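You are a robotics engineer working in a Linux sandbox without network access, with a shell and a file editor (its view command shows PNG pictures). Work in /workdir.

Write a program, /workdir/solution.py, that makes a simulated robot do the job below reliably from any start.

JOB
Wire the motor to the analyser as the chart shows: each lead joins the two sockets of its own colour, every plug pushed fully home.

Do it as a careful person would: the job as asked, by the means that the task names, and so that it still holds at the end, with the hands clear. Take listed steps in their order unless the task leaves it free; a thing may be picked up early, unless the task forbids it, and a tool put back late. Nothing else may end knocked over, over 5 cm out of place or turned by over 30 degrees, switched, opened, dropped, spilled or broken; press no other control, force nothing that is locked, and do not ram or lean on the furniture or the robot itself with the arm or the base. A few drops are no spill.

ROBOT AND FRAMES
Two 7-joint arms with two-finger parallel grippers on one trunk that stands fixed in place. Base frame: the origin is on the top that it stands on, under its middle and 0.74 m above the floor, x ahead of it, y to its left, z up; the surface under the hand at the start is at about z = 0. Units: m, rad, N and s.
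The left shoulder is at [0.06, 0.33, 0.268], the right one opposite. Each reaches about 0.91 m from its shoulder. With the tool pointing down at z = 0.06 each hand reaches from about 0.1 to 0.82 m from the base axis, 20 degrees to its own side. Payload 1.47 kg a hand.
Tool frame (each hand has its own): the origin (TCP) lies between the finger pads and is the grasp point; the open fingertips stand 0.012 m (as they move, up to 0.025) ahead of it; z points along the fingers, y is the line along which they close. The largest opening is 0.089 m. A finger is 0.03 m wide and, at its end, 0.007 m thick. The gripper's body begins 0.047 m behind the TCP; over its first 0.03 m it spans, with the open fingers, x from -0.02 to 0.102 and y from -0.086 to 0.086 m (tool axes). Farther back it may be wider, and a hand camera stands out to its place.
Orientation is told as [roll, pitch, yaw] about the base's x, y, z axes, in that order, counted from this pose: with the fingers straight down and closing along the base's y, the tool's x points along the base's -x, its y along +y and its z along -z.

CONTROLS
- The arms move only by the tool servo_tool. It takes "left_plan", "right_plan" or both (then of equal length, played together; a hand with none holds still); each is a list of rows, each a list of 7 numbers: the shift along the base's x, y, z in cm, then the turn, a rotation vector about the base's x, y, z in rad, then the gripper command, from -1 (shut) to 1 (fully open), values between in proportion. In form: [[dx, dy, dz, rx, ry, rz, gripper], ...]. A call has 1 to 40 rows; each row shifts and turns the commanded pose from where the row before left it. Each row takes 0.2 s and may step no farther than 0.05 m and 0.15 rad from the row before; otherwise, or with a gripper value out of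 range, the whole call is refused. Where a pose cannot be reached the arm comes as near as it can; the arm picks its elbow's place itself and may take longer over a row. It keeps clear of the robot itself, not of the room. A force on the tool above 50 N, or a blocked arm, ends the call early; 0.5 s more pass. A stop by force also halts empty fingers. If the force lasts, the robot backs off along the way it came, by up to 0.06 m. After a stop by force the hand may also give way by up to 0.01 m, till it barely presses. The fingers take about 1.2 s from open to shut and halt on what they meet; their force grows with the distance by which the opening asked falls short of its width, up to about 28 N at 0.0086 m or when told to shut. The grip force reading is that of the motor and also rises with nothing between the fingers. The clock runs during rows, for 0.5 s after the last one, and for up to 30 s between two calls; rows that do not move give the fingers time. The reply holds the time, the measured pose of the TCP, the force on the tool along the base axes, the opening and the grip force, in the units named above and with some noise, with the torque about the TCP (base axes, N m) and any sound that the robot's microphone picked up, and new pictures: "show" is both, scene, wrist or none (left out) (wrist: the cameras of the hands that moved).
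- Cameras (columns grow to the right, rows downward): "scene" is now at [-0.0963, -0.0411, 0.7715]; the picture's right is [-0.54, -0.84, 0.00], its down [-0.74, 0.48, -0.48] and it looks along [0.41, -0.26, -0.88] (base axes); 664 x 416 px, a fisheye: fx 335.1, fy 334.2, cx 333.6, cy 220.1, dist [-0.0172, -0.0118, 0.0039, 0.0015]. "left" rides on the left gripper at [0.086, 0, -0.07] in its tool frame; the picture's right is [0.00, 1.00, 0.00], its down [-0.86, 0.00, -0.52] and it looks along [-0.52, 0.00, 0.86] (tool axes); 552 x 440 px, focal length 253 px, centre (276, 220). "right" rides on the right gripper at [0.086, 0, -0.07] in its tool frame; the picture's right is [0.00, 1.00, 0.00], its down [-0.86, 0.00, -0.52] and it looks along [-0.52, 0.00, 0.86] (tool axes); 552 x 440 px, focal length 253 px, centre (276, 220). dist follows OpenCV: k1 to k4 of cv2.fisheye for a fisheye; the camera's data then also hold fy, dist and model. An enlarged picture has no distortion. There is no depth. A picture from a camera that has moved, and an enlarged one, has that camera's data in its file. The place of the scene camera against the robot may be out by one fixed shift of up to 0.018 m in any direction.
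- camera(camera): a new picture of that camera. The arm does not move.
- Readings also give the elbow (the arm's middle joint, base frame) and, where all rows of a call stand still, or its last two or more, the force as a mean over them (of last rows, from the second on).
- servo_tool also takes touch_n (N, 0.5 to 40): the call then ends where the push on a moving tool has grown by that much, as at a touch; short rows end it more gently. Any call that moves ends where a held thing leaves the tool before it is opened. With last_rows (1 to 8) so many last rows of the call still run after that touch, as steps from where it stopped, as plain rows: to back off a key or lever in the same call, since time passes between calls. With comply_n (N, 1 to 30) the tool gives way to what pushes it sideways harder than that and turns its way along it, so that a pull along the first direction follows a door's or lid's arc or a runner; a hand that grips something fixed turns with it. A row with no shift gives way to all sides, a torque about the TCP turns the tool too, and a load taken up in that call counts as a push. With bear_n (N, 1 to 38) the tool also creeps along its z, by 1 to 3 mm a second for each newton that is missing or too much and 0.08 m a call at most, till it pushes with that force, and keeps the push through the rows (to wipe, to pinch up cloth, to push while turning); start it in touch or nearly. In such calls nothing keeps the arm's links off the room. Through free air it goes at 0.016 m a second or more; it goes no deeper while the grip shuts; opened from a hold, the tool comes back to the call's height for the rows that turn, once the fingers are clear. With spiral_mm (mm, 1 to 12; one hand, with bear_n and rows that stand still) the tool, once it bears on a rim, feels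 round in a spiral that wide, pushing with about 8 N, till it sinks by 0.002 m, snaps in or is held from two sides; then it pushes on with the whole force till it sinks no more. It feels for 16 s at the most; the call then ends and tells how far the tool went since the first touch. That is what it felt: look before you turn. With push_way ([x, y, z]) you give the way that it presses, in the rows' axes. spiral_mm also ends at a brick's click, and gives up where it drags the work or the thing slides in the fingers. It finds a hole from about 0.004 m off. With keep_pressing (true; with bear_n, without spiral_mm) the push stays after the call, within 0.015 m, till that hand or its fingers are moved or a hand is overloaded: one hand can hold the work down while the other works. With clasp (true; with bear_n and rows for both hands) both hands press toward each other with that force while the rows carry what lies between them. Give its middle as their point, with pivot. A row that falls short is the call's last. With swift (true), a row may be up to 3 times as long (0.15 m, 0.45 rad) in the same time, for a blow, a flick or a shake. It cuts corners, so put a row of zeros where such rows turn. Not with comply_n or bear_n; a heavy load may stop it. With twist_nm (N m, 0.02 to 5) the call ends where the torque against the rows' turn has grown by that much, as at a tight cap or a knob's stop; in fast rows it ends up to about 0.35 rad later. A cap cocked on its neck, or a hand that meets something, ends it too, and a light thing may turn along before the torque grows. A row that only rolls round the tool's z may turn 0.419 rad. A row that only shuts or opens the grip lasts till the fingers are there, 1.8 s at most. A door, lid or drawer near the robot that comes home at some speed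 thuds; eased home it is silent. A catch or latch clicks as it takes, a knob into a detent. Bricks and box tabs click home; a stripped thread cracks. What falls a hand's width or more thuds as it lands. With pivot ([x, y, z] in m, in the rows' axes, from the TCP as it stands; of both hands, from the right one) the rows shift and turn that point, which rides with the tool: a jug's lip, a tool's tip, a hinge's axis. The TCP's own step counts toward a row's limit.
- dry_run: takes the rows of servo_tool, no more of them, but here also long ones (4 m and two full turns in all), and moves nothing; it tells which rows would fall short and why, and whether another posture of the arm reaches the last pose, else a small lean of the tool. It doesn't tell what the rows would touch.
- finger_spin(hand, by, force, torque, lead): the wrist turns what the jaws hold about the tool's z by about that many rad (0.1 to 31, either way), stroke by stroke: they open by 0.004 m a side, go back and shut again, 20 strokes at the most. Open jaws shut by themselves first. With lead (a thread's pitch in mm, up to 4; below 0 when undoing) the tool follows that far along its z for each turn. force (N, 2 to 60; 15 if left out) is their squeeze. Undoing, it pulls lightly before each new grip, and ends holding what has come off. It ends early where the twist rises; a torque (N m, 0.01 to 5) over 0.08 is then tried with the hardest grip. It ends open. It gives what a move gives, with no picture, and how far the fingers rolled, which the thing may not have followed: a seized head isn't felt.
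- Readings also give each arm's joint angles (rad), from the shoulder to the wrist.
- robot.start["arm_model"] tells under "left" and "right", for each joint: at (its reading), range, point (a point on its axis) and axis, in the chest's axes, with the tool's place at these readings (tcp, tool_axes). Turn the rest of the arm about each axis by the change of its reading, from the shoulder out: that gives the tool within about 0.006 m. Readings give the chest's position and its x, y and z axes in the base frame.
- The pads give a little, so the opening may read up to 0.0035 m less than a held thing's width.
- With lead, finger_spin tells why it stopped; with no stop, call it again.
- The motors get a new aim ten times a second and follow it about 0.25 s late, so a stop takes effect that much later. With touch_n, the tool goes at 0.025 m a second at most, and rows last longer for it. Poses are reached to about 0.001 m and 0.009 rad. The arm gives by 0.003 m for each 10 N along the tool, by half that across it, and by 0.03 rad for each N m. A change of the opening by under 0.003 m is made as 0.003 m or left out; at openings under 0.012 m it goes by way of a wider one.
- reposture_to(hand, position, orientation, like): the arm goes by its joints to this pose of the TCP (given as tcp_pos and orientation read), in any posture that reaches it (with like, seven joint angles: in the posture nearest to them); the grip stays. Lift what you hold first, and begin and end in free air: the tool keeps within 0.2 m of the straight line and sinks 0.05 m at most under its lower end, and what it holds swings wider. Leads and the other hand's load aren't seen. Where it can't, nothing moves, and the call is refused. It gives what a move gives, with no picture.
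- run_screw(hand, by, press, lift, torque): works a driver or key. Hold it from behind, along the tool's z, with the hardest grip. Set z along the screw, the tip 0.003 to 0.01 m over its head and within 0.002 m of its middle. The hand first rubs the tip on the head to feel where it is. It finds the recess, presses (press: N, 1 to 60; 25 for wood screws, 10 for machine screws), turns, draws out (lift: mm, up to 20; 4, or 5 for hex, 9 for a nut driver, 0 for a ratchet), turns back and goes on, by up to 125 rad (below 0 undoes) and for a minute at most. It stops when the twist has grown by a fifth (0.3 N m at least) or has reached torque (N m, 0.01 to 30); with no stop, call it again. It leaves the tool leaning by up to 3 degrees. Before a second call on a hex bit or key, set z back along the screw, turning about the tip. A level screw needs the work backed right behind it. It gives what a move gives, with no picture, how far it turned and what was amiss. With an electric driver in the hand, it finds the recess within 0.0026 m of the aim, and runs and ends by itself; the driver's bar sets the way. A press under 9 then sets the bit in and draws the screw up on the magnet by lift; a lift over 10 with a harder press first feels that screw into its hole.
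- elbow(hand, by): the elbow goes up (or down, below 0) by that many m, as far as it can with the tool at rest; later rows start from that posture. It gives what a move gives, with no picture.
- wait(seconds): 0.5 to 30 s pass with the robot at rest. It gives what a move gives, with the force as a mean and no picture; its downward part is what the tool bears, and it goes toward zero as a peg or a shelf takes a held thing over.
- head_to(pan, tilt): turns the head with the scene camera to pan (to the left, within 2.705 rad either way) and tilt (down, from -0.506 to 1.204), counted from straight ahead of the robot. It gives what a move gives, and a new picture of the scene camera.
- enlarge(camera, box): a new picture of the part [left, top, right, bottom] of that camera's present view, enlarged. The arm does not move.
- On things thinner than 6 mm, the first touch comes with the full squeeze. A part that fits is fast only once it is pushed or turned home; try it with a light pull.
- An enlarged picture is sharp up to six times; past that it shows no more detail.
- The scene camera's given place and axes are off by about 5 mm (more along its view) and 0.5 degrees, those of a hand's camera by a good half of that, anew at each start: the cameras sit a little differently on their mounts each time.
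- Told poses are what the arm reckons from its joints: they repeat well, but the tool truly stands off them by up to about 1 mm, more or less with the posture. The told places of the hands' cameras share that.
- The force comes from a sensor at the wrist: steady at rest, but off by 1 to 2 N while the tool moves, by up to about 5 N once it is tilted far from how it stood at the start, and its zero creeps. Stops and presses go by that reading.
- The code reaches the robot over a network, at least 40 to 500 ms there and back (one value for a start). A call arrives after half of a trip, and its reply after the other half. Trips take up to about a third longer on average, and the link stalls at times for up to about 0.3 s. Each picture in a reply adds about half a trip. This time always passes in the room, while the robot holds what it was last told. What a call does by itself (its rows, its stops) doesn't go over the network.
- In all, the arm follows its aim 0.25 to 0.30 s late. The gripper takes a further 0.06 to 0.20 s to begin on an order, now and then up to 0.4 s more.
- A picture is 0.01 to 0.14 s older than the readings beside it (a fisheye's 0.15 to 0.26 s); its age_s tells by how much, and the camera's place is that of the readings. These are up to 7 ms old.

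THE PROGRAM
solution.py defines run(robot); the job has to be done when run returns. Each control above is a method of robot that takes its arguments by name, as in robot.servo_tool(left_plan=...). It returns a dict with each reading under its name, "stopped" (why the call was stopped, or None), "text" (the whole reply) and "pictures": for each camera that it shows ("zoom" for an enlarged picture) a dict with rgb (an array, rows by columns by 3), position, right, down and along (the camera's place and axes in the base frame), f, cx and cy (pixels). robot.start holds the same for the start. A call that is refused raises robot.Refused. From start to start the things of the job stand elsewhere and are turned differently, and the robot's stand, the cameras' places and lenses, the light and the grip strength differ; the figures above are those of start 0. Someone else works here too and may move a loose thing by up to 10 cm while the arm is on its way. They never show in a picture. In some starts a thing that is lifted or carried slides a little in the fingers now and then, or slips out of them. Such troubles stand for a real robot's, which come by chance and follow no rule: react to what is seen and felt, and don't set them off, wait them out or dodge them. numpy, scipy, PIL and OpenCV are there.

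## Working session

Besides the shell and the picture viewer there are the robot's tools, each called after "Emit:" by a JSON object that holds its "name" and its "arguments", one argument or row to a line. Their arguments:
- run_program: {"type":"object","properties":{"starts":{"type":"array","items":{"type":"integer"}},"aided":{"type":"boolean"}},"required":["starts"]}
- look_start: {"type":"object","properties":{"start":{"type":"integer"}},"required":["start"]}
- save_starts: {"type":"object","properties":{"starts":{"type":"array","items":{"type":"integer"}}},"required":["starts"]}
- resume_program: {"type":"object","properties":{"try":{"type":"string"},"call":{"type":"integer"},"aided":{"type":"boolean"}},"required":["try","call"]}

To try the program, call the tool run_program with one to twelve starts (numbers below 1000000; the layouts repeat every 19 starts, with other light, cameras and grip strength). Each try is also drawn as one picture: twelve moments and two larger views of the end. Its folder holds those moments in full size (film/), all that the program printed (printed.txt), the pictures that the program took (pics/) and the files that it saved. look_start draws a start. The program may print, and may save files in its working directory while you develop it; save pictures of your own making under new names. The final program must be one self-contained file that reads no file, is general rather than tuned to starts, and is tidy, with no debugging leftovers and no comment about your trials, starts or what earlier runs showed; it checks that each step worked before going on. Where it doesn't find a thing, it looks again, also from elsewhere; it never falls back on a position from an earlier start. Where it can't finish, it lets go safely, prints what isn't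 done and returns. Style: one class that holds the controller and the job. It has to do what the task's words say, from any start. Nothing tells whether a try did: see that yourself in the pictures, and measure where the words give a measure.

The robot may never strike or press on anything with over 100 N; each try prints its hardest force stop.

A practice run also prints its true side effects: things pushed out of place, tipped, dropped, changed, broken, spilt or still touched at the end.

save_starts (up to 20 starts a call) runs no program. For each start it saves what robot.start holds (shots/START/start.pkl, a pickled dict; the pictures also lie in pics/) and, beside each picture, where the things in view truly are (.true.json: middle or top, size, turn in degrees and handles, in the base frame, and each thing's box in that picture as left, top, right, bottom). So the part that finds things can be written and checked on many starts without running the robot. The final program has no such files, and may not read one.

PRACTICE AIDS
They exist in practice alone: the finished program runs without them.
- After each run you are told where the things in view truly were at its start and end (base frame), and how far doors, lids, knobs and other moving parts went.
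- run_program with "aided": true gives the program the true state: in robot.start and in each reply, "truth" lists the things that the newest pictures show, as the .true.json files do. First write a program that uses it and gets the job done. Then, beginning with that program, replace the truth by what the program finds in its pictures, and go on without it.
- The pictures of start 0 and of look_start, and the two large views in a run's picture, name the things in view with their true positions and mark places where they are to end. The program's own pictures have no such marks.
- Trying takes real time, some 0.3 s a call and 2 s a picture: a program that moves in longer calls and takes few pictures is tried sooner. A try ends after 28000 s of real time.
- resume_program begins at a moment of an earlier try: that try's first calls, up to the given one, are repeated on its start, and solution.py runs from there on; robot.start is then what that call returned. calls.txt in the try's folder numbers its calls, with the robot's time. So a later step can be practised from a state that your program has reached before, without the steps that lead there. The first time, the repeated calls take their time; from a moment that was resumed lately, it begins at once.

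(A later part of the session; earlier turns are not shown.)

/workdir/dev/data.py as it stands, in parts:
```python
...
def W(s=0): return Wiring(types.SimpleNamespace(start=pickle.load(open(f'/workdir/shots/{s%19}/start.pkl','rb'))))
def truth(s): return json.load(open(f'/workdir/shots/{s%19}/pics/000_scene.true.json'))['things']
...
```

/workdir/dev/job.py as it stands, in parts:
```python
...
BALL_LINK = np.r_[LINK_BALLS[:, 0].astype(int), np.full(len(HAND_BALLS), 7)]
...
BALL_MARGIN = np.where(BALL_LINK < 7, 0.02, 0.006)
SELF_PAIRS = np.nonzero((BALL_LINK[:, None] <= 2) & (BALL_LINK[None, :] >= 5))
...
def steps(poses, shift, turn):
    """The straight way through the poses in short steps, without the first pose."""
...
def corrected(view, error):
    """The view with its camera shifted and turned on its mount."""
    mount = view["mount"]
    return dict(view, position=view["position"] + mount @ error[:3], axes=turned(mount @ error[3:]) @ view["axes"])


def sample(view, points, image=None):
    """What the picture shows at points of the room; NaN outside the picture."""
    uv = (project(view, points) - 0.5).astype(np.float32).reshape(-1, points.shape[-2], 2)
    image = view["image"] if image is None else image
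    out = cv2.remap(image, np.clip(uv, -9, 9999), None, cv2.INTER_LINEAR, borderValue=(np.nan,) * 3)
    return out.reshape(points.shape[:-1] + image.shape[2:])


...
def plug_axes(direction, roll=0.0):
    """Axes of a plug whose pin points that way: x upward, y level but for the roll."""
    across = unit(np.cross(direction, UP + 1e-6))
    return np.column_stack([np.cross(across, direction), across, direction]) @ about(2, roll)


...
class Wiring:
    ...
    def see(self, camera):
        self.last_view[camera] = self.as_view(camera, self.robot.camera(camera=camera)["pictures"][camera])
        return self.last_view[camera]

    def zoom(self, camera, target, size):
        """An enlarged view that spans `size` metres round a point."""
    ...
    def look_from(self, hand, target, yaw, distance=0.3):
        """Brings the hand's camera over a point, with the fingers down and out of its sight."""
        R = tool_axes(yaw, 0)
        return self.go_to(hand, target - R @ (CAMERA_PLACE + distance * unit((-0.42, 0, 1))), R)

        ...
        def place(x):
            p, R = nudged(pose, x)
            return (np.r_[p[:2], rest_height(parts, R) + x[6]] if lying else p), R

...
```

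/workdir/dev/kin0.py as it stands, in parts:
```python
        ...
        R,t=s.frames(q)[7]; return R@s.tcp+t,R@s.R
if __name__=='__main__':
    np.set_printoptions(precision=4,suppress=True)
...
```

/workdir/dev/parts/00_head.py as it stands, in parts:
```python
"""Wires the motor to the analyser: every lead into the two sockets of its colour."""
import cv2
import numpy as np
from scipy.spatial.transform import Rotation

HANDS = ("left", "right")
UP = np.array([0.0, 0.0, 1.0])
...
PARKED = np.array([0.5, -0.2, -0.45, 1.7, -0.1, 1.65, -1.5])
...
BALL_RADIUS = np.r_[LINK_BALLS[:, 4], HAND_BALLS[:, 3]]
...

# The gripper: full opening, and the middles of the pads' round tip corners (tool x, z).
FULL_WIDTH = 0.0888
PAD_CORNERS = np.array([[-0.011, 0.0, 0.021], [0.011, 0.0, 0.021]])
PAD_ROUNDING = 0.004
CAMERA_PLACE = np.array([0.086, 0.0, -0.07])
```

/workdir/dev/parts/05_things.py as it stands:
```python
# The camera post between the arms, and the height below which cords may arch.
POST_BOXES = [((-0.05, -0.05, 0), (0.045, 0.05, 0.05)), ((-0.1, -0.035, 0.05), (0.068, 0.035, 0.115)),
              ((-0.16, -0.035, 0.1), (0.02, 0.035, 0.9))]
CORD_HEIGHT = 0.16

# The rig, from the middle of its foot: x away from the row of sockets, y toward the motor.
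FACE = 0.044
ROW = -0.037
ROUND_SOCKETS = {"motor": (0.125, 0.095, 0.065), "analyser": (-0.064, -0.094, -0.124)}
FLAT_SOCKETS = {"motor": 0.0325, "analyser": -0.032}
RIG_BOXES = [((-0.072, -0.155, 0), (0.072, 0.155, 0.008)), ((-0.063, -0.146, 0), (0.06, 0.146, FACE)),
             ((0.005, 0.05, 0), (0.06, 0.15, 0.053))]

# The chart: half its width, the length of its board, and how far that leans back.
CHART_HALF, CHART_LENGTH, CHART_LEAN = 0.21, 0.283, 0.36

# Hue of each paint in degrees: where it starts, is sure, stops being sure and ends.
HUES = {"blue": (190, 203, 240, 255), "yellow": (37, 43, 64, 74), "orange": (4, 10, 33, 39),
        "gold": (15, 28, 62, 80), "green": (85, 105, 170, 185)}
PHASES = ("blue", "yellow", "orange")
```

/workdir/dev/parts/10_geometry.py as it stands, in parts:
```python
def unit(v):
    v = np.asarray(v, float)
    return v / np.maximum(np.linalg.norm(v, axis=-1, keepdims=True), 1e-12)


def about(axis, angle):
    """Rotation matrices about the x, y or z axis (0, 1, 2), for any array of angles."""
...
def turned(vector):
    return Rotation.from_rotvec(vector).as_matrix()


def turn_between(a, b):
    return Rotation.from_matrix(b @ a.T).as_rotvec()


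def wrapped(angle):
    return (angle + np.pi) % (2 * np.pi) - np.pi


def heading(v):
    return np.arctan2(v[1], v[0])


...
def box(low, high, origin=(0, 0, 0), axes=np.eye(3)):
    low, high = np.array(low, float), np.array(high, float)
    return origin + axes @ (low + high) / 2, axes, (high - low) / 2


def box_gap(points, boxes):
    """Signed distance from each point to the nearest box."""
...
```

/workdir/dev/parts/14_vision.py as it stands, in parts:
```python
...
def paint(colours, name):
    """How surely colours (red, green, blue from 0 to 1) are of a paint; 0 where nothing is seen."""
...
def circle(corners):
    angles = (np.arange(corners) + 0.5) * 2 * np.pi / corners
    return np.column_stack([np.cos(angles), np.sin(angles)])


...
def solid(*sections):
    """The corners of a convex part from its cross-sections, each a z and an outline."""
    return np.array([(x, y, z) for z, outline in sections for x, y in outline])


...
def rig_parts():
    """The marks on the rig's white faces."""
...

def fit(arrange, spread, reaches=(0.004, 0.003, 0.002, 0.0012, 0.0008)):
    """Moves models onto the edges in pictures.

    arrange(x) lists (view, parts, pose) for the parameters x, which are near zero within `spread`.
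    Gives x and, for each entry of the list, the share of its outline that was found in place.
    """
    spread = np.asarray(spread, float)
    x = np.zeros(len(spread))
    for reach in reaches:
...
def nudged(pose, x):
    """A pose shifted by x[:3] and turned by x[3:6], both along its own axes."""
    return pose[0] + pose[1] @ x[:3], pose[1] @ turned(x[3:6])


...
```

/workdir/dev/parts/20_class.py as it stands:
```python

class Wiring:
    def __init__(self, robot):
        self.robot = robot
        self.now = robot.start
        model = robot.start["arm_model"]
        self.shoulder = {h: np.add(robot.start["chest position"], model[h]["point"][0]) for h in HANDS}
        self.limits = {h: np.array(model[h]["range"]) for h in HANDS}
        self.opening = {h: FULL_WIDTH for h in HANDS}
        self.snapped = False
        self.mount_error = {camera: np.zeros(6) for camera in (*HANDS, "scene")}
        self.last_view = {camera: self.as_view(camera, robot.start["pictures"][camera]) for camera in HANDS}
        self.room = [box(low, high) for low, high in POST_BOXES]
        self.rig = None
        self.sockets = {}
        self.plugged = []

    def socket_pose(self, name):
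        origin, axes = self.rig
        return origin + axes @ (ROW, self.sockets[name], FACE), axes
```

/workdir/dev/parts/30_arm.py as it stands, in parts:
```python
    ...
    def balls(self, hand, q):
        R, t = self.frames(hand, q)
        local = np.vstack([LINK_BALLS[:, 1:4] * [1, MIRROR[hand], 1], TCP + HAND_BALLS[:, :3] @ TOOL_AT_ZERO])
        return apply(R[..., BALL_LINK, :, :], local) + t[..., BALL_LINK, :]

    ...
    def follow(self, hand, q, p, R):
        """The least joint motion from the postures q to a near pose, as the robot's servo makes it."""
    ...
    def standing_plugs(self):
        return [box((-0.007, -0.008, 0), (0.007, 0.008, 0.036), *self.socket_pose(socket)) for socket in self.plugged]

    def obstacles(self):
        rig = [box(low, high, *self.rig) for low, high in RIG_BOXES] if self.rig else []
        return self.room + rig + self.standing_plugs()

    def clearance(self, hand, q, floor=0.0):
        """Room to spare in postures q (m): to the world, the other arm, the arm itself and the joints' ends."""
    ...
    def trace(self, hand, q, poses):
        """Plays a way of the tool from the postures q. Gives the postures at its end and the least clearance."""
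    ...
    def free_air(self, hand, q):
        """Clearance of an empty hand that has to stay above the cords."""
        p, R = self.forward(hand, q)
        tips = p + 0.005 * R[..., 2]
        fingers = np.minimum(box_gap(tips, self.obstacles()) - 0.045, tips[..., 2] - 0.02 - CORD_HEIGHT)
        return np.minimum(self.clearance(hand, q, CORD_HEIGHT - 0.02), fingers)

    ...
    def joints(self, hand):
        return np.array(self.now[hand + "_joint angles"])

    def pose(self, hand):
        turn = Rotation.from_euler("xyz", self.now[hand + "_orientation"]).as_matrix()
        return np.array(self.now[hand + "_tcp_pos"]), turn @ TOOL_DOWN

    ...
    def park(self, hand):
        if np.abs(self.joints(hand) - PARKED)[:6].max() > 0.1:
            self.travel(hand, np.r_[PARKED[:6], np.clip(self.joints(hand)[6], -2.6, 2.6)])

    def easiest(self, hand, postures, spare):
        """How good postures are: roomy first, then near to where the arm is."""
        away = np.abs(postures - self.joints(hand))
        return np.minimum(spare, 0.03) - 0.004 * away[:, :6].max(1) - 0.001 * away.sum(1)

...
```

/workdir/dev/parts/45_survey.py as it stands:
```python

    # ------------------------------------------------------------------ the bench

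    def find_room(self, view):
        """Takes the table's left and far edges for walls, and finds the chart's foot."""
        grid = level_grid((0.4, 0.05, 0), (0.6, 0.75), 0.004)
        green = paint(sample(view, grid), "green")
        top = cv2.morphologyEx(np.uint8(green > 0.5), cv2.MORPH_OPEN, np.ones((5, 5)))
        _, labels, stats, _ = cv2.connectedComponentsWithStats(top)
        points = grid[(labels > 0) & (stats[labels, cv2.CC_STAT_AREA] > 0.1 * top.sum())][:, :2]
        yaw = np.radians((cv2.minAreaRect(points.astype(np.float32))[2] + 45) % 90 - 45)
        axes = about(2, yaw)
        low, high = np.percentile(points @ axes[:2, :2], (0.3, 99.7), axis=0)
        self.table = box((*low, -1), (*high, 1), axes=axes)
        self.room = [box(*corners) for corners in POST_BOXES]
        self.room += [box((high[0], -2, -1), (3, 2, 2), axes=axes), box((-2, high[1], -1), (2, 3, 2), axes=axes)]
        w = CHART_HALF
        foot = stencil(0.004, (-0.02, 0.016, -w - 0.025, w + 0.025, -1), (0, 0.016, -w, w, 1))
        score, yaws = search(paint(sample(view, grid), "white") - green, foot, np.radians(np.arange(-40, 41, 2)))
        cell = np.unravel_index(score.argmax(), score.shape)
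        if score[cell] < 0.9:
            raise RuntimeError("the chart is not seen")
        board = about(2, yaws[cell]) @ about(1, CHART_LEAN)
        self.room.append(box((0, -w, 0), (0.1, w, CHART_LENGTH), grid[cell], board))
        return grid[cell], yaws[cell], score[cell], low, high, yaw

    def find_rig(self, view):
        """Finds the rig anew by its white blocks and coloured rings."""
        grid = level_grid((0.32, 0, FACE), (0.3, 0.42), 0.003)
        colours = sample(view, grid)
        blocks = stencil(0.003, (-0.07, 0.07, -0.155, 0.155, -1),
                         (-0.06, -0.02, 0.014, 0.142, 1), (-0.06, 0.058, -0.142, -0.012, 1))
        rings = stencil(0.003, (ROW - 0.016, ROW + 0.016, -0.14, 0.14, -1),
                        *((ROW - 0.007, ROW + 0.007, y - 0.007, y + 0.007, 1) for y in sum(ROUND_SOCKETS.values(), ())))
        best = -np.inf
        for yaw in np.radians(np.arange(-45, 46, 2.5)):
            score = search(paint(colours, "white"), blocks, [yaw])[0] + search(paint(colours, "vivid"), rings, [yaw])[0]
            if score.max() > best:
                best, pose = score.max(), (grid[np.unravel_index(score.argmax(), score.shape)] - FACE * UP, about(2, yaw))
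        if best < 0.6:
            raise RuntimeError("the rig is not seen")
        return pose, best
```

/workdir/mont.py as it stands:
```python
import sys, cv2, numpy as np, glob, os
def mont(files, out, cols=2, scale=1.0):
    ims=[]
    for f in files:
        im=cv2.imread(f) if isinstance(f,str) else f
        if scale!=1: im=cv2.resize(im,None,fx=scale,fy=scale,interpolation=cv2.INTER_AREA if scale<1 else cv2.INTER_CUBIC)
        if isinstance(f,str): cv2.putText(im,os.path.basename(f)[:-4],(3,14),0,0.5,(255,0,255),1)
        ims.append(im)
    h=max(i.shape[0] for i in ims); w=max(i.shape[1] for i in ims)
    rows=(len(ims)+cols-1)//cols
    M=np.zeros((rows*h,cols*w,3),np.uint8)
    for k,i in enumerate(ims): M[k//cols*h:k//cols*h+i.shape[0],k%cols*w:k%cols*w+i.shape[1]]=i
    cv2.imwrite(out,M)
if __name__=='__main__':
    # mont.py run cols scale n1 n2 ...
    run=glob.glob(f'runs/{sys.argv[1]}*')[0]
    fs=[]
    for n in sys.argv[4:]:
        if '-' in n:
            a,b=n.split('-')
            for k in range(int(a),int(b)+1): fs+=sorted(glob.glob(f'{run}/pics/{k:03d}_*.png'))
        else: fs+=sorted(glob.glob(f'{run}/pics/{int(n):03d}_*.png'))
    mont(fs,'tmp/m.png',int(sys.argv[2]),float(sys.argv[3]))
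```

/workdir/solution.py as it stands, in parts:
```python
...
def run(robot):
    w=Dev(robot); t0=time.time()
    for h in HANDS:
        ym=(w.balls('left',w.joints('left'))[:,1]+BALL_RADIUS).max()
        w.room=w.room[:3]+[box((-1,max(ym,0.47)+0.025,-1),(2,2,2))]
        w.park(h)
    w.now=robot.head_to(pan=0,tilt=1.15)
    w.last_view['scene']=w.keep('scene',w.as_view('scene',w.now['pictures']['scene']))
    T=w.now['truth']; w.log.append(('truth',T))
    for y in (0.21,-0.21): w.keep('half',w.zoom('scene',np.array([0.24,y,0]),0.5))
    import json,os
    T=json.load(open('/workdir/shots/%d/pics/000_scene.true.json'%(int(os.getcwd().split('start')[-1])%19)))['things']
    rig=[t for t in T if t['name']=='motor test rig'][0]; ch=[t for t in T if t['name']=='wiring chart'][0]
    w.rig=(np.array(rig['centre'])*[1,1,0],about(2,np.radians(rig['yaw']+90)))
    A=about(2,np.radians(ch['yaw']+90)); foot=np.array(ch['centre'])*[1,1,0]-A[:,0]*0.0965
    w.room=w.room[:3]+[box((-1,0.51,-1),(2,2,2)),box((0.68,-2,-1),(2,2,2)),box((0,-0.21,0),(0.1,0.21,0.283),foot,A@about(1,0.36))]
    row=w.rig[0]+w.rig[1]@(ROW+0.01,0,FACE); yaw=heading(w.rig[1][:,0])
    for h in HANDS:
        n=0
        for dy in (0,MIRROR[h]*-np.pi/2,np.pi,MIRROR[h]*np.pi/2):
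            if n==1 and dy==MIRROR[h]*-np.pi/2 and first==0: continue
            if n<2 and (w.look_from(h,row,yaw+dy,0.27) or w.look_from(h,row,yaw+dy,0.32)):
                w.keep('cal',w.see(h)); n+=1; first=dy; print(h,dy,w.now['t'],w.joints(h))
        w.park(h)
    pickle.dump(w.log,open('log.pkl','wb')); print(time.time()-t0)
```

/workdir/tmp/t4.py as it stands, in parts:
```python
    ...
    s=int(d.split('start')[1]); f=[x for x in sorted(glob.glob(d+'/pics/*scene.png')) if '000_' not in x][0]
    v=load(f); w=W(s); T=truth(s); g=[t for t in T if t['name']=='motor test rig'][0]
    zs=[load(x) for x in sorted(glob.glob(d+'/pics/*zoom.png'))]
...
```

```bash
cd /workdir; df -h . | tail -1; python3 - <<'E'
import re
p='dev/parts/00_head.py'; s=open(p).read()
s=s.replace('''import cv2
import numpy as np
''','''from itertools import permutations
from types import SimpleNamespace

import cv2
import numpy as np
''')
s=s.replace('''# The gripper: full opening, and the middles of the pads' round tip corners (tool x, z).
FULL_WIDTH = 0.0888
PAD_CORNERS = np.array([[-0.011, 0.0, 0.021], [0.011, 0.0, 0.021]])
PAD_ROUNDING = 0.004
''','''# The gripper: the middles of the pads' round tip corners, and balls that fill a finger (y from its pad).
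FULL_WIDTH = 0.0888
PAD_CORNERS = np.array([[-0.011, 0.0, 0.021], [0.011, 0.0, 0.021]])
FINGER_BALLS = np.array([[x, 0.0045, z, 0.0045] for x in (-0.011, 0, 0.011) for z in (0.021, 0.012, 0.002, -0.01)]
                        + [[0, 0.008, z, 0.009] for z in (0.003, -0.008)])
''')
open(p,'w').write(s)

p='dev/parts/05_things.py'; s=open(p).read()
s+='''LEADS = ("black", "blue", "orange", "yellow")
PIN = {"black": 0.009, "blue": 0.014, "yellow": 0.014, "orange": 0.014}

# How far edges are looked for, step by step, from a rough and from a good guess.
ROUGH = (0.008, 0.006, 0.005, 0.004, 0.003, 0.002, 0.0012)
NEAR = (0.004, 0.003, 0.002, 0.0012, 0.0008)

# Angles between the fingers and the pin, for putting a plug in and for moving it to a better place.
SLANTS = np.radians([35, 43, 28])
STEEP = np.radians([90, 70, 105])
'''
open(p,'w').write(s)

p='dev/parts/10_geometry.py'; s=open(p).read()
s=s.replace('''def wrapped(angle):''','''def joined(outer, inner):
    """The pose `inner`, given in the axes of the pose `outer`, in those that `outer` is given in."""
    return outer[0] + outer[1] @ inner[0], outer[1] @ inner[1]


def inverse(pose):
    return -pose[1].T @ pose[0], pose[1].T


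def raised(pose, height):
    return pose[0] + height * UP, pose[1]


def wrapped(angle):''')
open(p,'w').write(s)

p='dev/parts/14_vision.py'; s=open(p).read()
s=s.replace("reaches=(0.004, 0.003, 0.002, 0.0012, 0.0008))","reaches=NEAR)")
open(p,'w').write(s)

p='dev/parts/20_class.py'; s=open(p).read()
s=s.replace('''        self.plugged = []
''','''        self.plugged = []
        self.loose = {}
''').replace('''    def socket_pose(self, name):
        origin, axes = self.rig
''','''    def socket_pose(self, name, rig=None):
        origin, axes = rig or self.rig
''')
open(p,'w').write(s)

p='dev/parts/45_survey.py'; s=open(p).read()
s=s.replace("        return grid[cell], yaws[cell], score[cell], low, high, yaw\n","").replace("return pose, best","return pose")
s+='''
    def fit_rig(self, views, rig, reaches=NEAR):
        """The rig's pose fitted to views, and the best share of its marks that a view shows in place."""
        parts = rig_parts()
        x, shares = fit(lambda x: [(view, parts, nudged(rig, x)) for view in views],
                        [0.005, 0.005, 0.001, 0.003, 0.003, 0.02], reaches)
        return nudged(rig, x), max(shares)

    def calibrate(self, hand):
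        """Finds how a hand's camera sits on its mount, from views of the rig from two sides."""
        origin, axes = self.rig
        views = []
        for turn in (0, np.pi, np.pi / 2, -np.pi / 2):
            row, yaw = origin + axes @ (ROW, 0, FACE), heading(axes[:, 0]) + turn
            if len(views) < 2 and (self.look_from(hand, row, yaw, 0.27) or self.look_from(hand, row, yaw, 0.33)):
                views.append(self.zoom(hand, origin + FACE * UP, 0.45))
        self.park(hand)
        if not views:
            raise RuntimeError("the %s hand gets no view of the rig" % hand)
        found = [self.find_rig(view) for view in views]
        rig, parts = (np.mean([p for p, _ in found], 0), found[0][1]), rig_parts()

        def arrange(x):
            p, R = nudged(rig, np.r_[x[:2], 0, 0, 0, x[2]])
            return [(corrected(view, x[3:9]), parts, (p + slack, R)) for view, slack in zip(views, x[9:].reshape(-1, 3))]

        x, shares = fit(arrange, [0.01, 0.01, 0.05] + [0.003] * 3 + [0.005] * 3 + [0.0005] * 3 * len(views), ROUGH)
        if min(shares) < 0.3:
            raise RuntimeError("the %s hand's views of the rig disagree" % hand)
        self.mount_error[hand] += x[3:9]
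        self.rig = nudged(rig, np.r_[x[:2], 0, 0, 0, x[2]])

    def overview(self, x=0.24):
        """Enlarged views of the left and the right half of the bench."""
        for hand in HANDS:
            self.park(hand)
        return [self.zoom("scene", np.array([x, y, 0]), 0.5) for y in (0.21, -0.21)]

    def survey(self):
        """Clears the view, finds the bench, sets the cameras right and reads the sockets' colours."""
        side = max((self.balls("left", self.joints("left"))[:, 1] + BALL_RADIUS).max(), 0.47) + 0.025
        self.room = self.room[:len(POST_BOXES)] + [box((-2, side, -1), (2, 3, 2))]
        for hand in HANDS:
            self.park(hand)
        self.now = self.robot.head_to(pan=0, tilt=1.15)
        whole = self.see("scene")
        self.find_room(whole)
        self.rig = self.find_rig(whole)
        for hand in HANDS:
            self.calibrate(hand)
        whole, halves, parts = self.see("scene"), self.overview(), rig_parts()
        offset = np.r_[self.rig[0] - self.find_rig(whole)[0], 0, 0, 0]
        x, shares = fit(lambda x: [(corrected(view, offset + x), parts, self.rig) for view in halves],
                        [0.01] * 3 + [0.009] * 3, ROUGH)
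        if np.linalg.norm(offset) > 0.04 or max(shares) < 0.3:
            raise RuntimeError("the rig has moved")
        self.mount_error["scene"] += offset + x
        self.find_room(corrected(whole, offset + x))
        self.read_sockets([corrected(view, offset + x) for view in halves])

    def read_sockets(self, views):
        origin, axes = self.rig
        for block, places in ROUND_SOCKETS.items():
            rings = np.array([solid((FACE, (ROW, y) + 0.0065 * circle(16))) for y in places]) @ axes.T + origin
            seen = {lead: sum(paint(sample(view, rings), lead).mean(1) for view in views) for lead in PHASES}
            order = max(permutations(PHASES), key=lambda order: sum(seen[lead][k] for k, lead in enumerate(order)))
            if sum(seen[lead][k] > 0.2 for k, lead in enumerate(order)) < 2:
                raise RuntimeError("the sockets' colours are not seen")
            self.sockets.update({(lead, block): y for lead, y in zip(order, places)})
            self.sockets["black", block] = FLAT_SOCKETS[block]
'''
open(p,'w').write(s)
E
cat > dev/parts/55_plan.py <<'E'

    # ------------------------------------------------------------------ planning

    def finger_room(self, tool, opening, boxes):
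        """Room between the fingers at a pose and the table or boxes."""
        local = np.vstack([(FINGER_BALLS[:, :3] + (0, opening / 2, 0)) * (1, side, 1) for side in (-1, 1)])
        centres = tool[0] + local @ tool[1].T
        return (np.minimum(box_gap(centres, boxes), centres[:, 2]) - np.tile(FINGER_BALLS[:, 3], 2)).min()

    def grip_for(self, lead, plug, slant):
        """How to hold a plug from behind with the fingers short of its shoulder: tool pose and opening, or None."""
        level = plug_axes(plug[1][:, 2])
        roll = heading(level.T @ plug[1][:, 0]) if lead == "black" else 0.0
        quarters = np.round(roll / (np.pi / 2))
        axes = level @ about(2, np.clip(roll - quarters * np.pi / 2, -0.3, 0.3))
        width = 0.013 if lead != "black" else 0.012 if quarters % 2 else 0.017
        corners = PAD_CORNERS @ about(1, -slant).T
        back = corners[1, 2] + 0.0055 if slant < 1 else corners[:, 2].mean() + 0.013
        others = [box((-0.007, -0.0085, -0.03), (0.007, 0.0085, 0.006), *pose)
                  for poses in self.loose.values() for pose in poses if np.linalg.norm(pose[0] - plug[0]) > 0.012]
        for spare in (0.016, 0.008):
            for depth in np.arange(0.005, -0.0016, -0.0005):
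                tool = plug[0] + axes @ (-corners[:, 0].min() - depth, 0, -back), axes @ about(1, -slant)
                if self.finger_room(tool, width + spare, self.obstacles() + others) > 0.0008:
                    held = inverse(tool)[0] + tool[1].T @ plug[0], about(1, slant) @ about(2, quarters * np.pi / 2)
                    return SimpleNamespace(tool=tool, held=held, width=width, opening=width + spare)
        return None

    def approach(self, tool):
        """Poses that lead from a grip back to free air."""
        p, R = tool
        near = p + 0.025 * UP - 0.015 * R[:, 2]
        far = near - 0.04 * R[:, 2]
        return [(near, R), (np.r_[far[:2], max(far[2], CORD_HEIGHT + 0.035)], R)]

    def seats(self, socket):
        """Poses that a plug may have in a socket, the one with the gripper behind the row first."""
        p, R = self.socket_pose(socket)
        swings = (0, np.pi) if socket[0] == "black" else (0, 0.3, -0.3, 0.6, -0.6)
        return [(p, R @ about(2, swing) @ np.diag([1, -1, -1])) for swing in swings]

    def carry_way(self, tool, goal, side):
        """Poses that lift what the tool holds and bring it over a goal; a half turn swings the cord to that side."""
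        (p0, R0), (p1, R1) = tool, goal
        turn = turn_between(R0, R1)
        if np.linalg.norm(turn) > 2.2 and turn[2] * side < 0:
            turn -= 2 * np.pi * unit(turn)
        top = max(p0[2], p1[2]) + 0.08
        way = [(np.r_[p0[:2], p0[2] + 0.06], R0)]
        way += [(np.r_[(p0 + share * (p1 - p0))[:2], top], turned(turn * part) @ R0)
                for share, part in ((0.15, 1 / 3), (0.5, 2 / 3), (1, 1))]
        return way

    def plan(self, lead, plug, goals, side, slants, hands=None):
        """The roomiest way for an arm to fetch a plug and bring it to one of the goals, or None."""
        best = None
        for slant in slants:
            grip = self.grip_for(lead, plug, slant)
            for hand in (hands or HANDS[::1 if plug[0][1] > 0 else -1]) if grip else ():
                postures = self.postures(hand, *grip.tool, step=0.1)
                postures = postures[self.clearance(hand, postures) > 0]
                starts, spare = self.trace(hand, postures, [grip.tool, *self.approach(grip.tool)])
                spare = np.minimum(spare, self.free_air(hand, starts))
                postures, starts, spare = postures[spare > 0], starts[spare > 0], spare[spare > 0]
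                for goal in goals if len(spare) else ():
                    end = joined(goal, inverse(grip.held))
                    if self.finger_room(end, grip.width + 0.003, self.standing_plugs()) < -0.001:
                        continue
                    way = [grip.tool, *self.carry_way(grip.tool, end, side), end, *self.approach(end)]
                    room = np.minimum(spare, self.trace(hand, postures, way)[1])
                    k = self.easiest(hand, starts, 3 * room - 0.02).argmax()
                    if room[k] > (best.room + 0.002 if best else 0):
                        best = SimpleNamespace(hand=hand, slant=slant, grip=grip, goal=goal, side=side,
                                               start=starts[k], room=room[k])
                        if best.room > 0.007:
                            return best
        return best
E
./build.sh; cat > tmp/t5.py <<'E'
import sys; sys.path.insert(0,'dev')
from data import *
def setup(s):
    w=W(s); T=truth(s)
    rig=[t for t in T if t['name']=='motor test rig'][0]; ch=[t for t in T if t['name']=='wiring chart'][0]
    w.rig=(np.array(rig['centre'])*[1,1,0],about(2,np.radians(rig['yaw']+90)))
    A=about(2,np.radians(ch['yaw']+90)); foot=np.array(ch['centre'])*[1,1,0]-A[:,0]*0.0965
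    w.room=w.room[:3]+[box((-1,0.53,-1),(2,2,2)),box((0.7,-2,-1),(2,2,2)),box((0,-0.21,0),(0.1,0.21,0.283),foot,A@about(1,0.36))]
    w.now=dict(w.now); 
    for h in HANDS: w.now[h+'_joint angles']=PARKED
    for b in ROUND_SOCKETS:
        w.sockets.update({(l,b):y for l,y in zip(PHASES,ROUND_SOCKETS[b])}); w.sockets['black',b]=FLAT_SOCKETS[b]
    for t in T:
        if 'plug' in t['name']:
            lead=t['name'].split()[0].replace('sensor','black'); a=np.radians(t['yaw']+90); d=np.array([np.cos(a),np.sin(a),0])
            w.loose.setdefault(lead,[]).append((np.r_[t['centre'][:2],0.0065]+d*(0.0125 if lead=='black' else 0.01),plug_axes(d)))
    return w
if __name__=='__main__':
  for s in range(19):
    w=setup(s); out=[]; t=time.time()
    for lead in LEADS:
        P=sorted(w.loose.get(lead,[]),key=lambda p:abs(p[0][1]-w.rig[0][1])); o=''
        if not P: out.append(lead+' ?'); continue
        side=1 if P[0][0][1]>w.rig[0][1] else -1
        for plug,b in zip(P,('motor','analyser')[::side]):
            G=w.seats((lead,b)); r=w.plan(lead,plug,G,side,SLANTS)
            o+=' %s%2.0f/%d:%2.0f'%(r.hand[0],np.degrees(r.slant),[g is r.goal for g in G].index(True),r.room*1000) if r else ' --------'
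            w.plugged.append((lead,b))
        del w.loose[lead]
        out.append(lead[:3]+o)
    print(s,w.rig[0][:2].round(2),' | '.join(out),'%.0fs'%(time.time()-t))
E
python3 tmp/t5.py
```

```text
/dev/vda        252G  1.7G   80G   3% /
0 [ 0.38 -0.05] bla r43/1:12 r43/0:12 | blu -------- -------- | ora l43/0: 3 l35/0:12 | yel l28/0: 5 l28/0: 0 2s
1 [ 0.34 -0.04] bla r35/0:12 r35/0:12 | blu -------- r35/0:12 | ora l35/0: 8 l35/0:12 | yel l35/0: 9 -------- 2s
2 [ 0.35 -0.02] bla -------- -------- | blu -------- r43/0: 3 | ora -------- -------- | yel l35/0:11 l28/0: 5 1s
3 [0.25 0.01] bla r35/0:12 r35/0:12 | blu r35/0:11 r35/0:12 | ora -------- -------- | yel -------- -------- 1s
4 [ 0.36 -0.04] bla r35/0:12 r35/0:12 | blu r43/0: 5 -------- | ora -------- l35/0:12 | yel l35/0:11 l35/0: 3 2s
5 [0.32 0.04] bla r35/0:12 r35/0:12 | blu -------- -------- | ora -------- -------- | yel -------- -------- 1s
6 [ 0.25 -0.08] bla r35/0:12 | blu r35/0:12 r35/0:12 | ora l35/0:12 l43/0: 8 | yel l35/0: 9 -------- 2s
7 [0.21 0.  ] bla r35/0:12 r43/0:12 | blu -------- -------- | ora -------- -------- | yel -------- -------- 2s
8 [ 0.2  -0.04] bla -------- -------- | blu -------- r43/0: 0 | ora -------- l43/0: 1 | yel l43/0: 6 l28/0: 4 2s
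9 [ 0.37 -0.01] bla r35/0:12 r35/0:12 | blu r43/4: 7 r35/0:12 | ora -------- -------- | yel l35/0: 7 l28/0: 0 3s
10 [ 0.34 -0.05] bla r43/0: 4 r35/0:12 | blu -------- r43/0: 7 | ora -------- l43/0: 9 | yel l28/0: 5 -------- 4s
11 [ 0.21 -0.03] bla -------- -------- | blu -------- -------- | ora l35/0: 9 -------- | yel l43/0: 9 -------- 2s
12 [ 0.36 -0.05] bla r35/0:12 r35/0:12 | blu -------- -------- | ora l35/0:11 l43/0:12 | yel l28/0: 5 -------- 2s
13 [ 0.39 -0.04] bla r35/0:12 r35/1:12 | blu r35/0:11 r35/0:12 | ora -------- l35/0:12 | yel l35/0: 9 l35/0: 5 2s
14 [ 0.28 -0.04] bla r35/0:12 r35/0:12 | blu -------- -------- | ora -------- -------- | yel -------- -------- 2s
15 [ 0.28 -0.04] bla r35/0:12 r35/0:12 | blu r43/0: 2 -------- | ora -------- -------- | yel -------- -------- 2s
16 [0.27 0.01] bla r35/0:12 r35/0:12 | blu -------- r35/4: 1 | ora -------- -------- | yel -------- -------- 4s
17 [ 0.36 -0.04] bla r35/0:12 r35/0:12 | blu r43/0:12 r35/0:12 | ora l43/0: 1 l35/0:12 | yel l28/0: 5 -------- 3s
18 [0.28 0.03] bla r35/0:12 r35/0:12 | blu -------- r43/0: 6 | ora l43/0: 0 -------- | yel -------- -------- 3s
```

```bash
cd /workdir; cat >> dev/data.py <<'E'
def why(w,hand,q,floor=0.0):
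    "name of the tightest constraint for one posture"
    b=w.balls(hand,q); mv=BALL_LINK>=2; c=b[mv]; r=(BALL_RADIUS+BALL_MARGIN)[mv]; L=BALL_LINK[mv]; out={}
    names=['post']*3+['wall']*(len(w.room)-4)+['chart']+['rig']*3+['plug']*9
    for n,bx in zip(names,w.obstacles()):
        g=box_gap(c,[bx])-r; out['%s%d'%(n,L[g.argmin()])]=min(g.min(),out.get('%s%d'%(n,L[g.argmin()]),1))
    o=HANDS[hand=='left']; ob=w.balls(o,w.joints(o)); out['arm']=(np.linalg.norm(c[:,None]-ob,axis=-1)-BALL_RADIUS-0.02-r[:,None]).min()
    g=c[:,2]-r; out['table%d'%L[g.argmin()]]=g.min()
    i,j=SELF_PAIRS; out['self']=(np.linalg.norm(b[i]-b[j],axis=-1)-BALL_RADIUS[i]-BALL_RADIUS[j]-0.01).min()
    lo,hi=w.limits[hand].T; e=np.minimum(q-lo,hi-q); out['q%d'%(e.argmin()+1)]=0.15*(e.min()-0.04)
    k=min(out,key=out.get); return k,out[k]
def whyway(w,hand,q,poses):
    worst=(why(w,hand,q),0); S=steps(poses,0.035,0.2)
    for n,(p,R) in enumerate(S):
        a=w.follow(hand,q,p,R); c=why(w,hand,a); sm=0.2*(0.55-np.abs(a-q).max()); q=a
        if sm<c[1]: c=('jump',sm)
        if c[1]<worst[0][1]: worst=(c,(n+1)/len(S))
        if c[1]<-0.03: break
    return '%s:%.0f@%.1f'%(worst[0][0],worst[0][1]*1000,worst[1])
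E
cat > tmp/t6.py <<'E'
exec(open('tmp/t5.py').read().split("if __name__")[0])
for s in (0,2,3,5,7,8,14,15):
    w=setup(s); print(s,w.rig[0][:2].round(2),np.degrees(heading(w.rig[1][:,0])).round())
    for lead in LEADS:
        P=sorted(w.loose.get(lead,[]),key=lambda p:abs(p[0][1]-w.rig[0][1])); o=''
        side=1 if P[0][0][1]>w.rig[0][1] else -1; hand=HANDS[side<0]
        for plug,b in zip(P,('motor','analyser')[::side]):
            o+=' | %s %4.0f '%(plug[0][:2].round(2),np.degrees(wrapped(heading(-plug[1][:,2]))))
            g=w.grip_for(lead,plug,SLANTS[0])
            if not g: o+='nogrip'; continue
            Q=w.postures(hand,*g.tool,step=0.1)
            if not len(Q): o+='noik'; continue
            c=w.clearance(hand,Q)
            if c.max()<0: o+='grasp %s %.3f'%why(w,hand,Q[c.argmax()]); continue
            Q=Q[c>0]; st,sp=w.trace(hand,Q,[g.tool,*w.approach(g.tool)]); sp=np.minimum(sp,w.free_air(hand,st))
            if sp.max()<0: o+='appr '+whyway(w,hand,Q[sp.argmax()],[g.tool,*w.approach(g.tool)]); continue
            Q=Q[sp>0]; end=joined(w.seats((lead,b))[0],inverse(g.held)); way=[g.tool,*w.carry_way(g.tool,end,side),end,*w.approach(end)]
            r=w.trace(hand,Q,way)[1]; o+='n%d fr%.0f '%(len(Q),1000*w.finger_room(end,g.width+0.003,w.standing_plugs()))+whyway(w,hand,Q[r.argmax()],way)+' q7=%.1f'%Q[r.argmax()][6]
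            w.plugged.append((lead,b))
        print('   ',lead[:3],o)
print(w.limits)
E
python3 tmp/t6.py
```

```text
0 [ 0.38 -0.05] -1.0
    bla  | [ 0.14 -0.2 ]   12 n31 fr45 rig7:5@0.0 q7=-2.8 | [ 0.15 -0.24]   12 grasp rig7 -0.000
    blu  | [ 0.25 -0.14]   -9 grasp rig7 -0.025 | [ 0.24 -0.19]   -9 grasp rig7 -0.017
    ora  | [0.19 0.11]    2 grasp rig7 -0.001 | [0.18 0.15]    2 n16 fr45 chart7:17@0.8 q7=-2.7
    yel  | [0.19 0.26]  -15 n6 fr45 q7:-43@0.2 q7=2.6 | [0.2 0.3]  -15 n8 fr4 q7:-35@0.2 q7=2.4
2 [ 0.35 -0.02] 9.0
    bla  | [ 0.35 -0.36]   35 grasp chart6 -0.049 | [ 0.37 -0.4 ]   35 grasp chart6 -0.071
    blu  | [ 0.29 -0.23]   25 grasp rig7 -0.018 | [ 0.3  -0.27]   25 grasp chart6 -0.027
    ora  | [0.17 0.1 ]    9 grasp rig7 -0.023 | [0.17 0.14]    9 grasp rig7 -0.010
    yel  | [0.18 0.22]   -4 n14 fr45 wall4:18@0.0 q7=-2.8 | [0.18 0.26]   -4 n12 fr45 q7:-31@0.2 q7=2.5
3 [0.25 0.01] -1.0
    bla  | [ 0.26 -0.3 ]  -26 n38 fr45 table7:19@0.0 q7=-2.4 | [ 0.25 -0.33]  -26 n38 fr31 table7:19@0.0 q7=-2.4
    blu  | [ 0.31 -0.21]  -21 n32 fr5 plug7:11@0.8 q7=-1.8 | [ 0.29 -0.25]  -21 n37 fr45 table7:19@0.0 q7=-2.9
    ora  | [0.31 0.22]  -34 grasp chart6 -0.081 | [0.34 0.26]  -34 grasp chart6 -0.104
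    yel  | [0.33 0.37]    8 n8 fr4 q7:-36@0.2 q7=2.7 | [0.33 0.41]    8 n6 fr4 q7:-42@0.2 q7=2.7
5 [0.32 0.04] -4.0
    bla  | [ 0.24 -0.27]  -11 n38 fr45 table7:19@0.0 q7=-2.5 | [ 0.23 -0.31]  -11 n38 fr31 table7:19@0.0 q7=-2.2
    blu  | [ 0.17 -0.08]  -11 grasp rig7 -0.025 | [ 0.16 -0.12]  -11 grasp rig7 -0.016
    ora  | [0.3  0.24]  -12 grasp chart6 -0.078 | [0.31 0.28]  -12 grasp chart6 -0.092
    yel  | [0.14 0.21]  -19 grasp rig7 -0.017 | [0.15 0.25]  -19 grasp rig7 -0.009
7 [0.21 0.  ] 12.0
    bla  | [ 0.21 -0.27]   32 n16 fr45 chart6:13@0.0 q7=-2.8 | [ 0.23 -0.31]   32 grasp chart6 -0.001
    blu  | [ 0.03 -0.12]    7 grasp rig7 -0.016 | [ 0.04 -0.17]    7 grasp rig7 -0.016
    ora  | [0.12 0.21]   -6 grasp rig7 -0.016 | [0.13 0.25]   -6 n8 fr45 q6:-31@0.5 q7=-0.5
    yel  | [0.22 0.33]   19 n16 fr45 self:-32@0.4 q7=2.1 | [0.21 0.37]   19 appr wall6:-4@1.0
8 [ 0.2  -0.04] 4.0
    bla  | [ 0.21 -0.34]   20 grasp chart6 -0.052 | [ 0.22 -0.37]   20 grasp chart6 -0.064
    blu  | [ 0.17 -0.24]   12 grasp chart6 -0.025 | [ 0.18 -0.28]   12 grasp chart6 -0.032
    ora  | [0.16 0.16]   -9 grasp rig7 -0.026 | [0.16 0.2 ]   -9 grasp rig7 -0.001
    yel  | [0.29 0.25]  -18 appr chart6:-4@0.5 | [0.3  0.29]  -18 n14 fr45 q7:-30@0.2 q7=2.5
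14 [ 0.28 -0.04] -9.0
    bla  | [ 0.33 -0.34]   13 n26 fr45 table7:19@0.0 q7=-2.3 | [ 0.34 -0.38]   13 n33 fr31 table7:19@0.0 q7=-2.7
    blu  | [ 0.12 -0.22]   23 grasp rig7 -0.025 | [ 0.13 -0.26]   23 grasp rig7 -0.011
    ora  | [0.09 0.05]  -17 grasp plug6 -0.018 | [0.1  0.09]  -17 grasp rig7 -0.022
    yel  | [0.14 0.26]   -1 n12 fr31 q7:-27@1.0 q7=-0.2 | [0.14 0.3 ]   -1 n13 fr31 q6:-32@0.5 q7=-0.6
15 [ 0.28 -0.04] -10.0
    bla  | [ 0.16 -0.25]  -31 n53 fr45 table7:19@0.0 q7=-2.4 | [ 0.14 -0.28]  -31 n39 fr31 table7:19@0.0 q7=-2.6
    blu  | [ 0.04 -0.18]   -1 grasp rig7 -0.012 | [ 0.04 -0.22]   -1 grasp self -0.013
    ora  | [0.22 0.19]  -10 grasp chart6 -0.059 | [0.23 0.23]  -10 grasp chart6 -0.070
    yel  | [0.23 0.31]    2 n8 fr31 q7:-34@0.2 q7=2.6 | [0.23 0.36]    2 n20 fr31 q7:-31@0.3 q7=2.3
{'left': array([[-3.0543,  3.0543],
       [-2.0246,  2.0595],
       [-3.0543,  3.0543],
       [-0.0524,  3.1591],
       [-3.0543,  3.0543],
       [-1.6581,  3.1067],
       [-3.0543,  3.0543]]), 'right': array([[-3.0543,  3.0543],
       [-2.0246,  2.0595],
       [-3.0543,  3.0543],
       [-0.0524,  3.1591],
       [-3.0543,  3.0543],
       [-1.6581,  3.1067],
       [-3.0543,  3.0543]])}
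```

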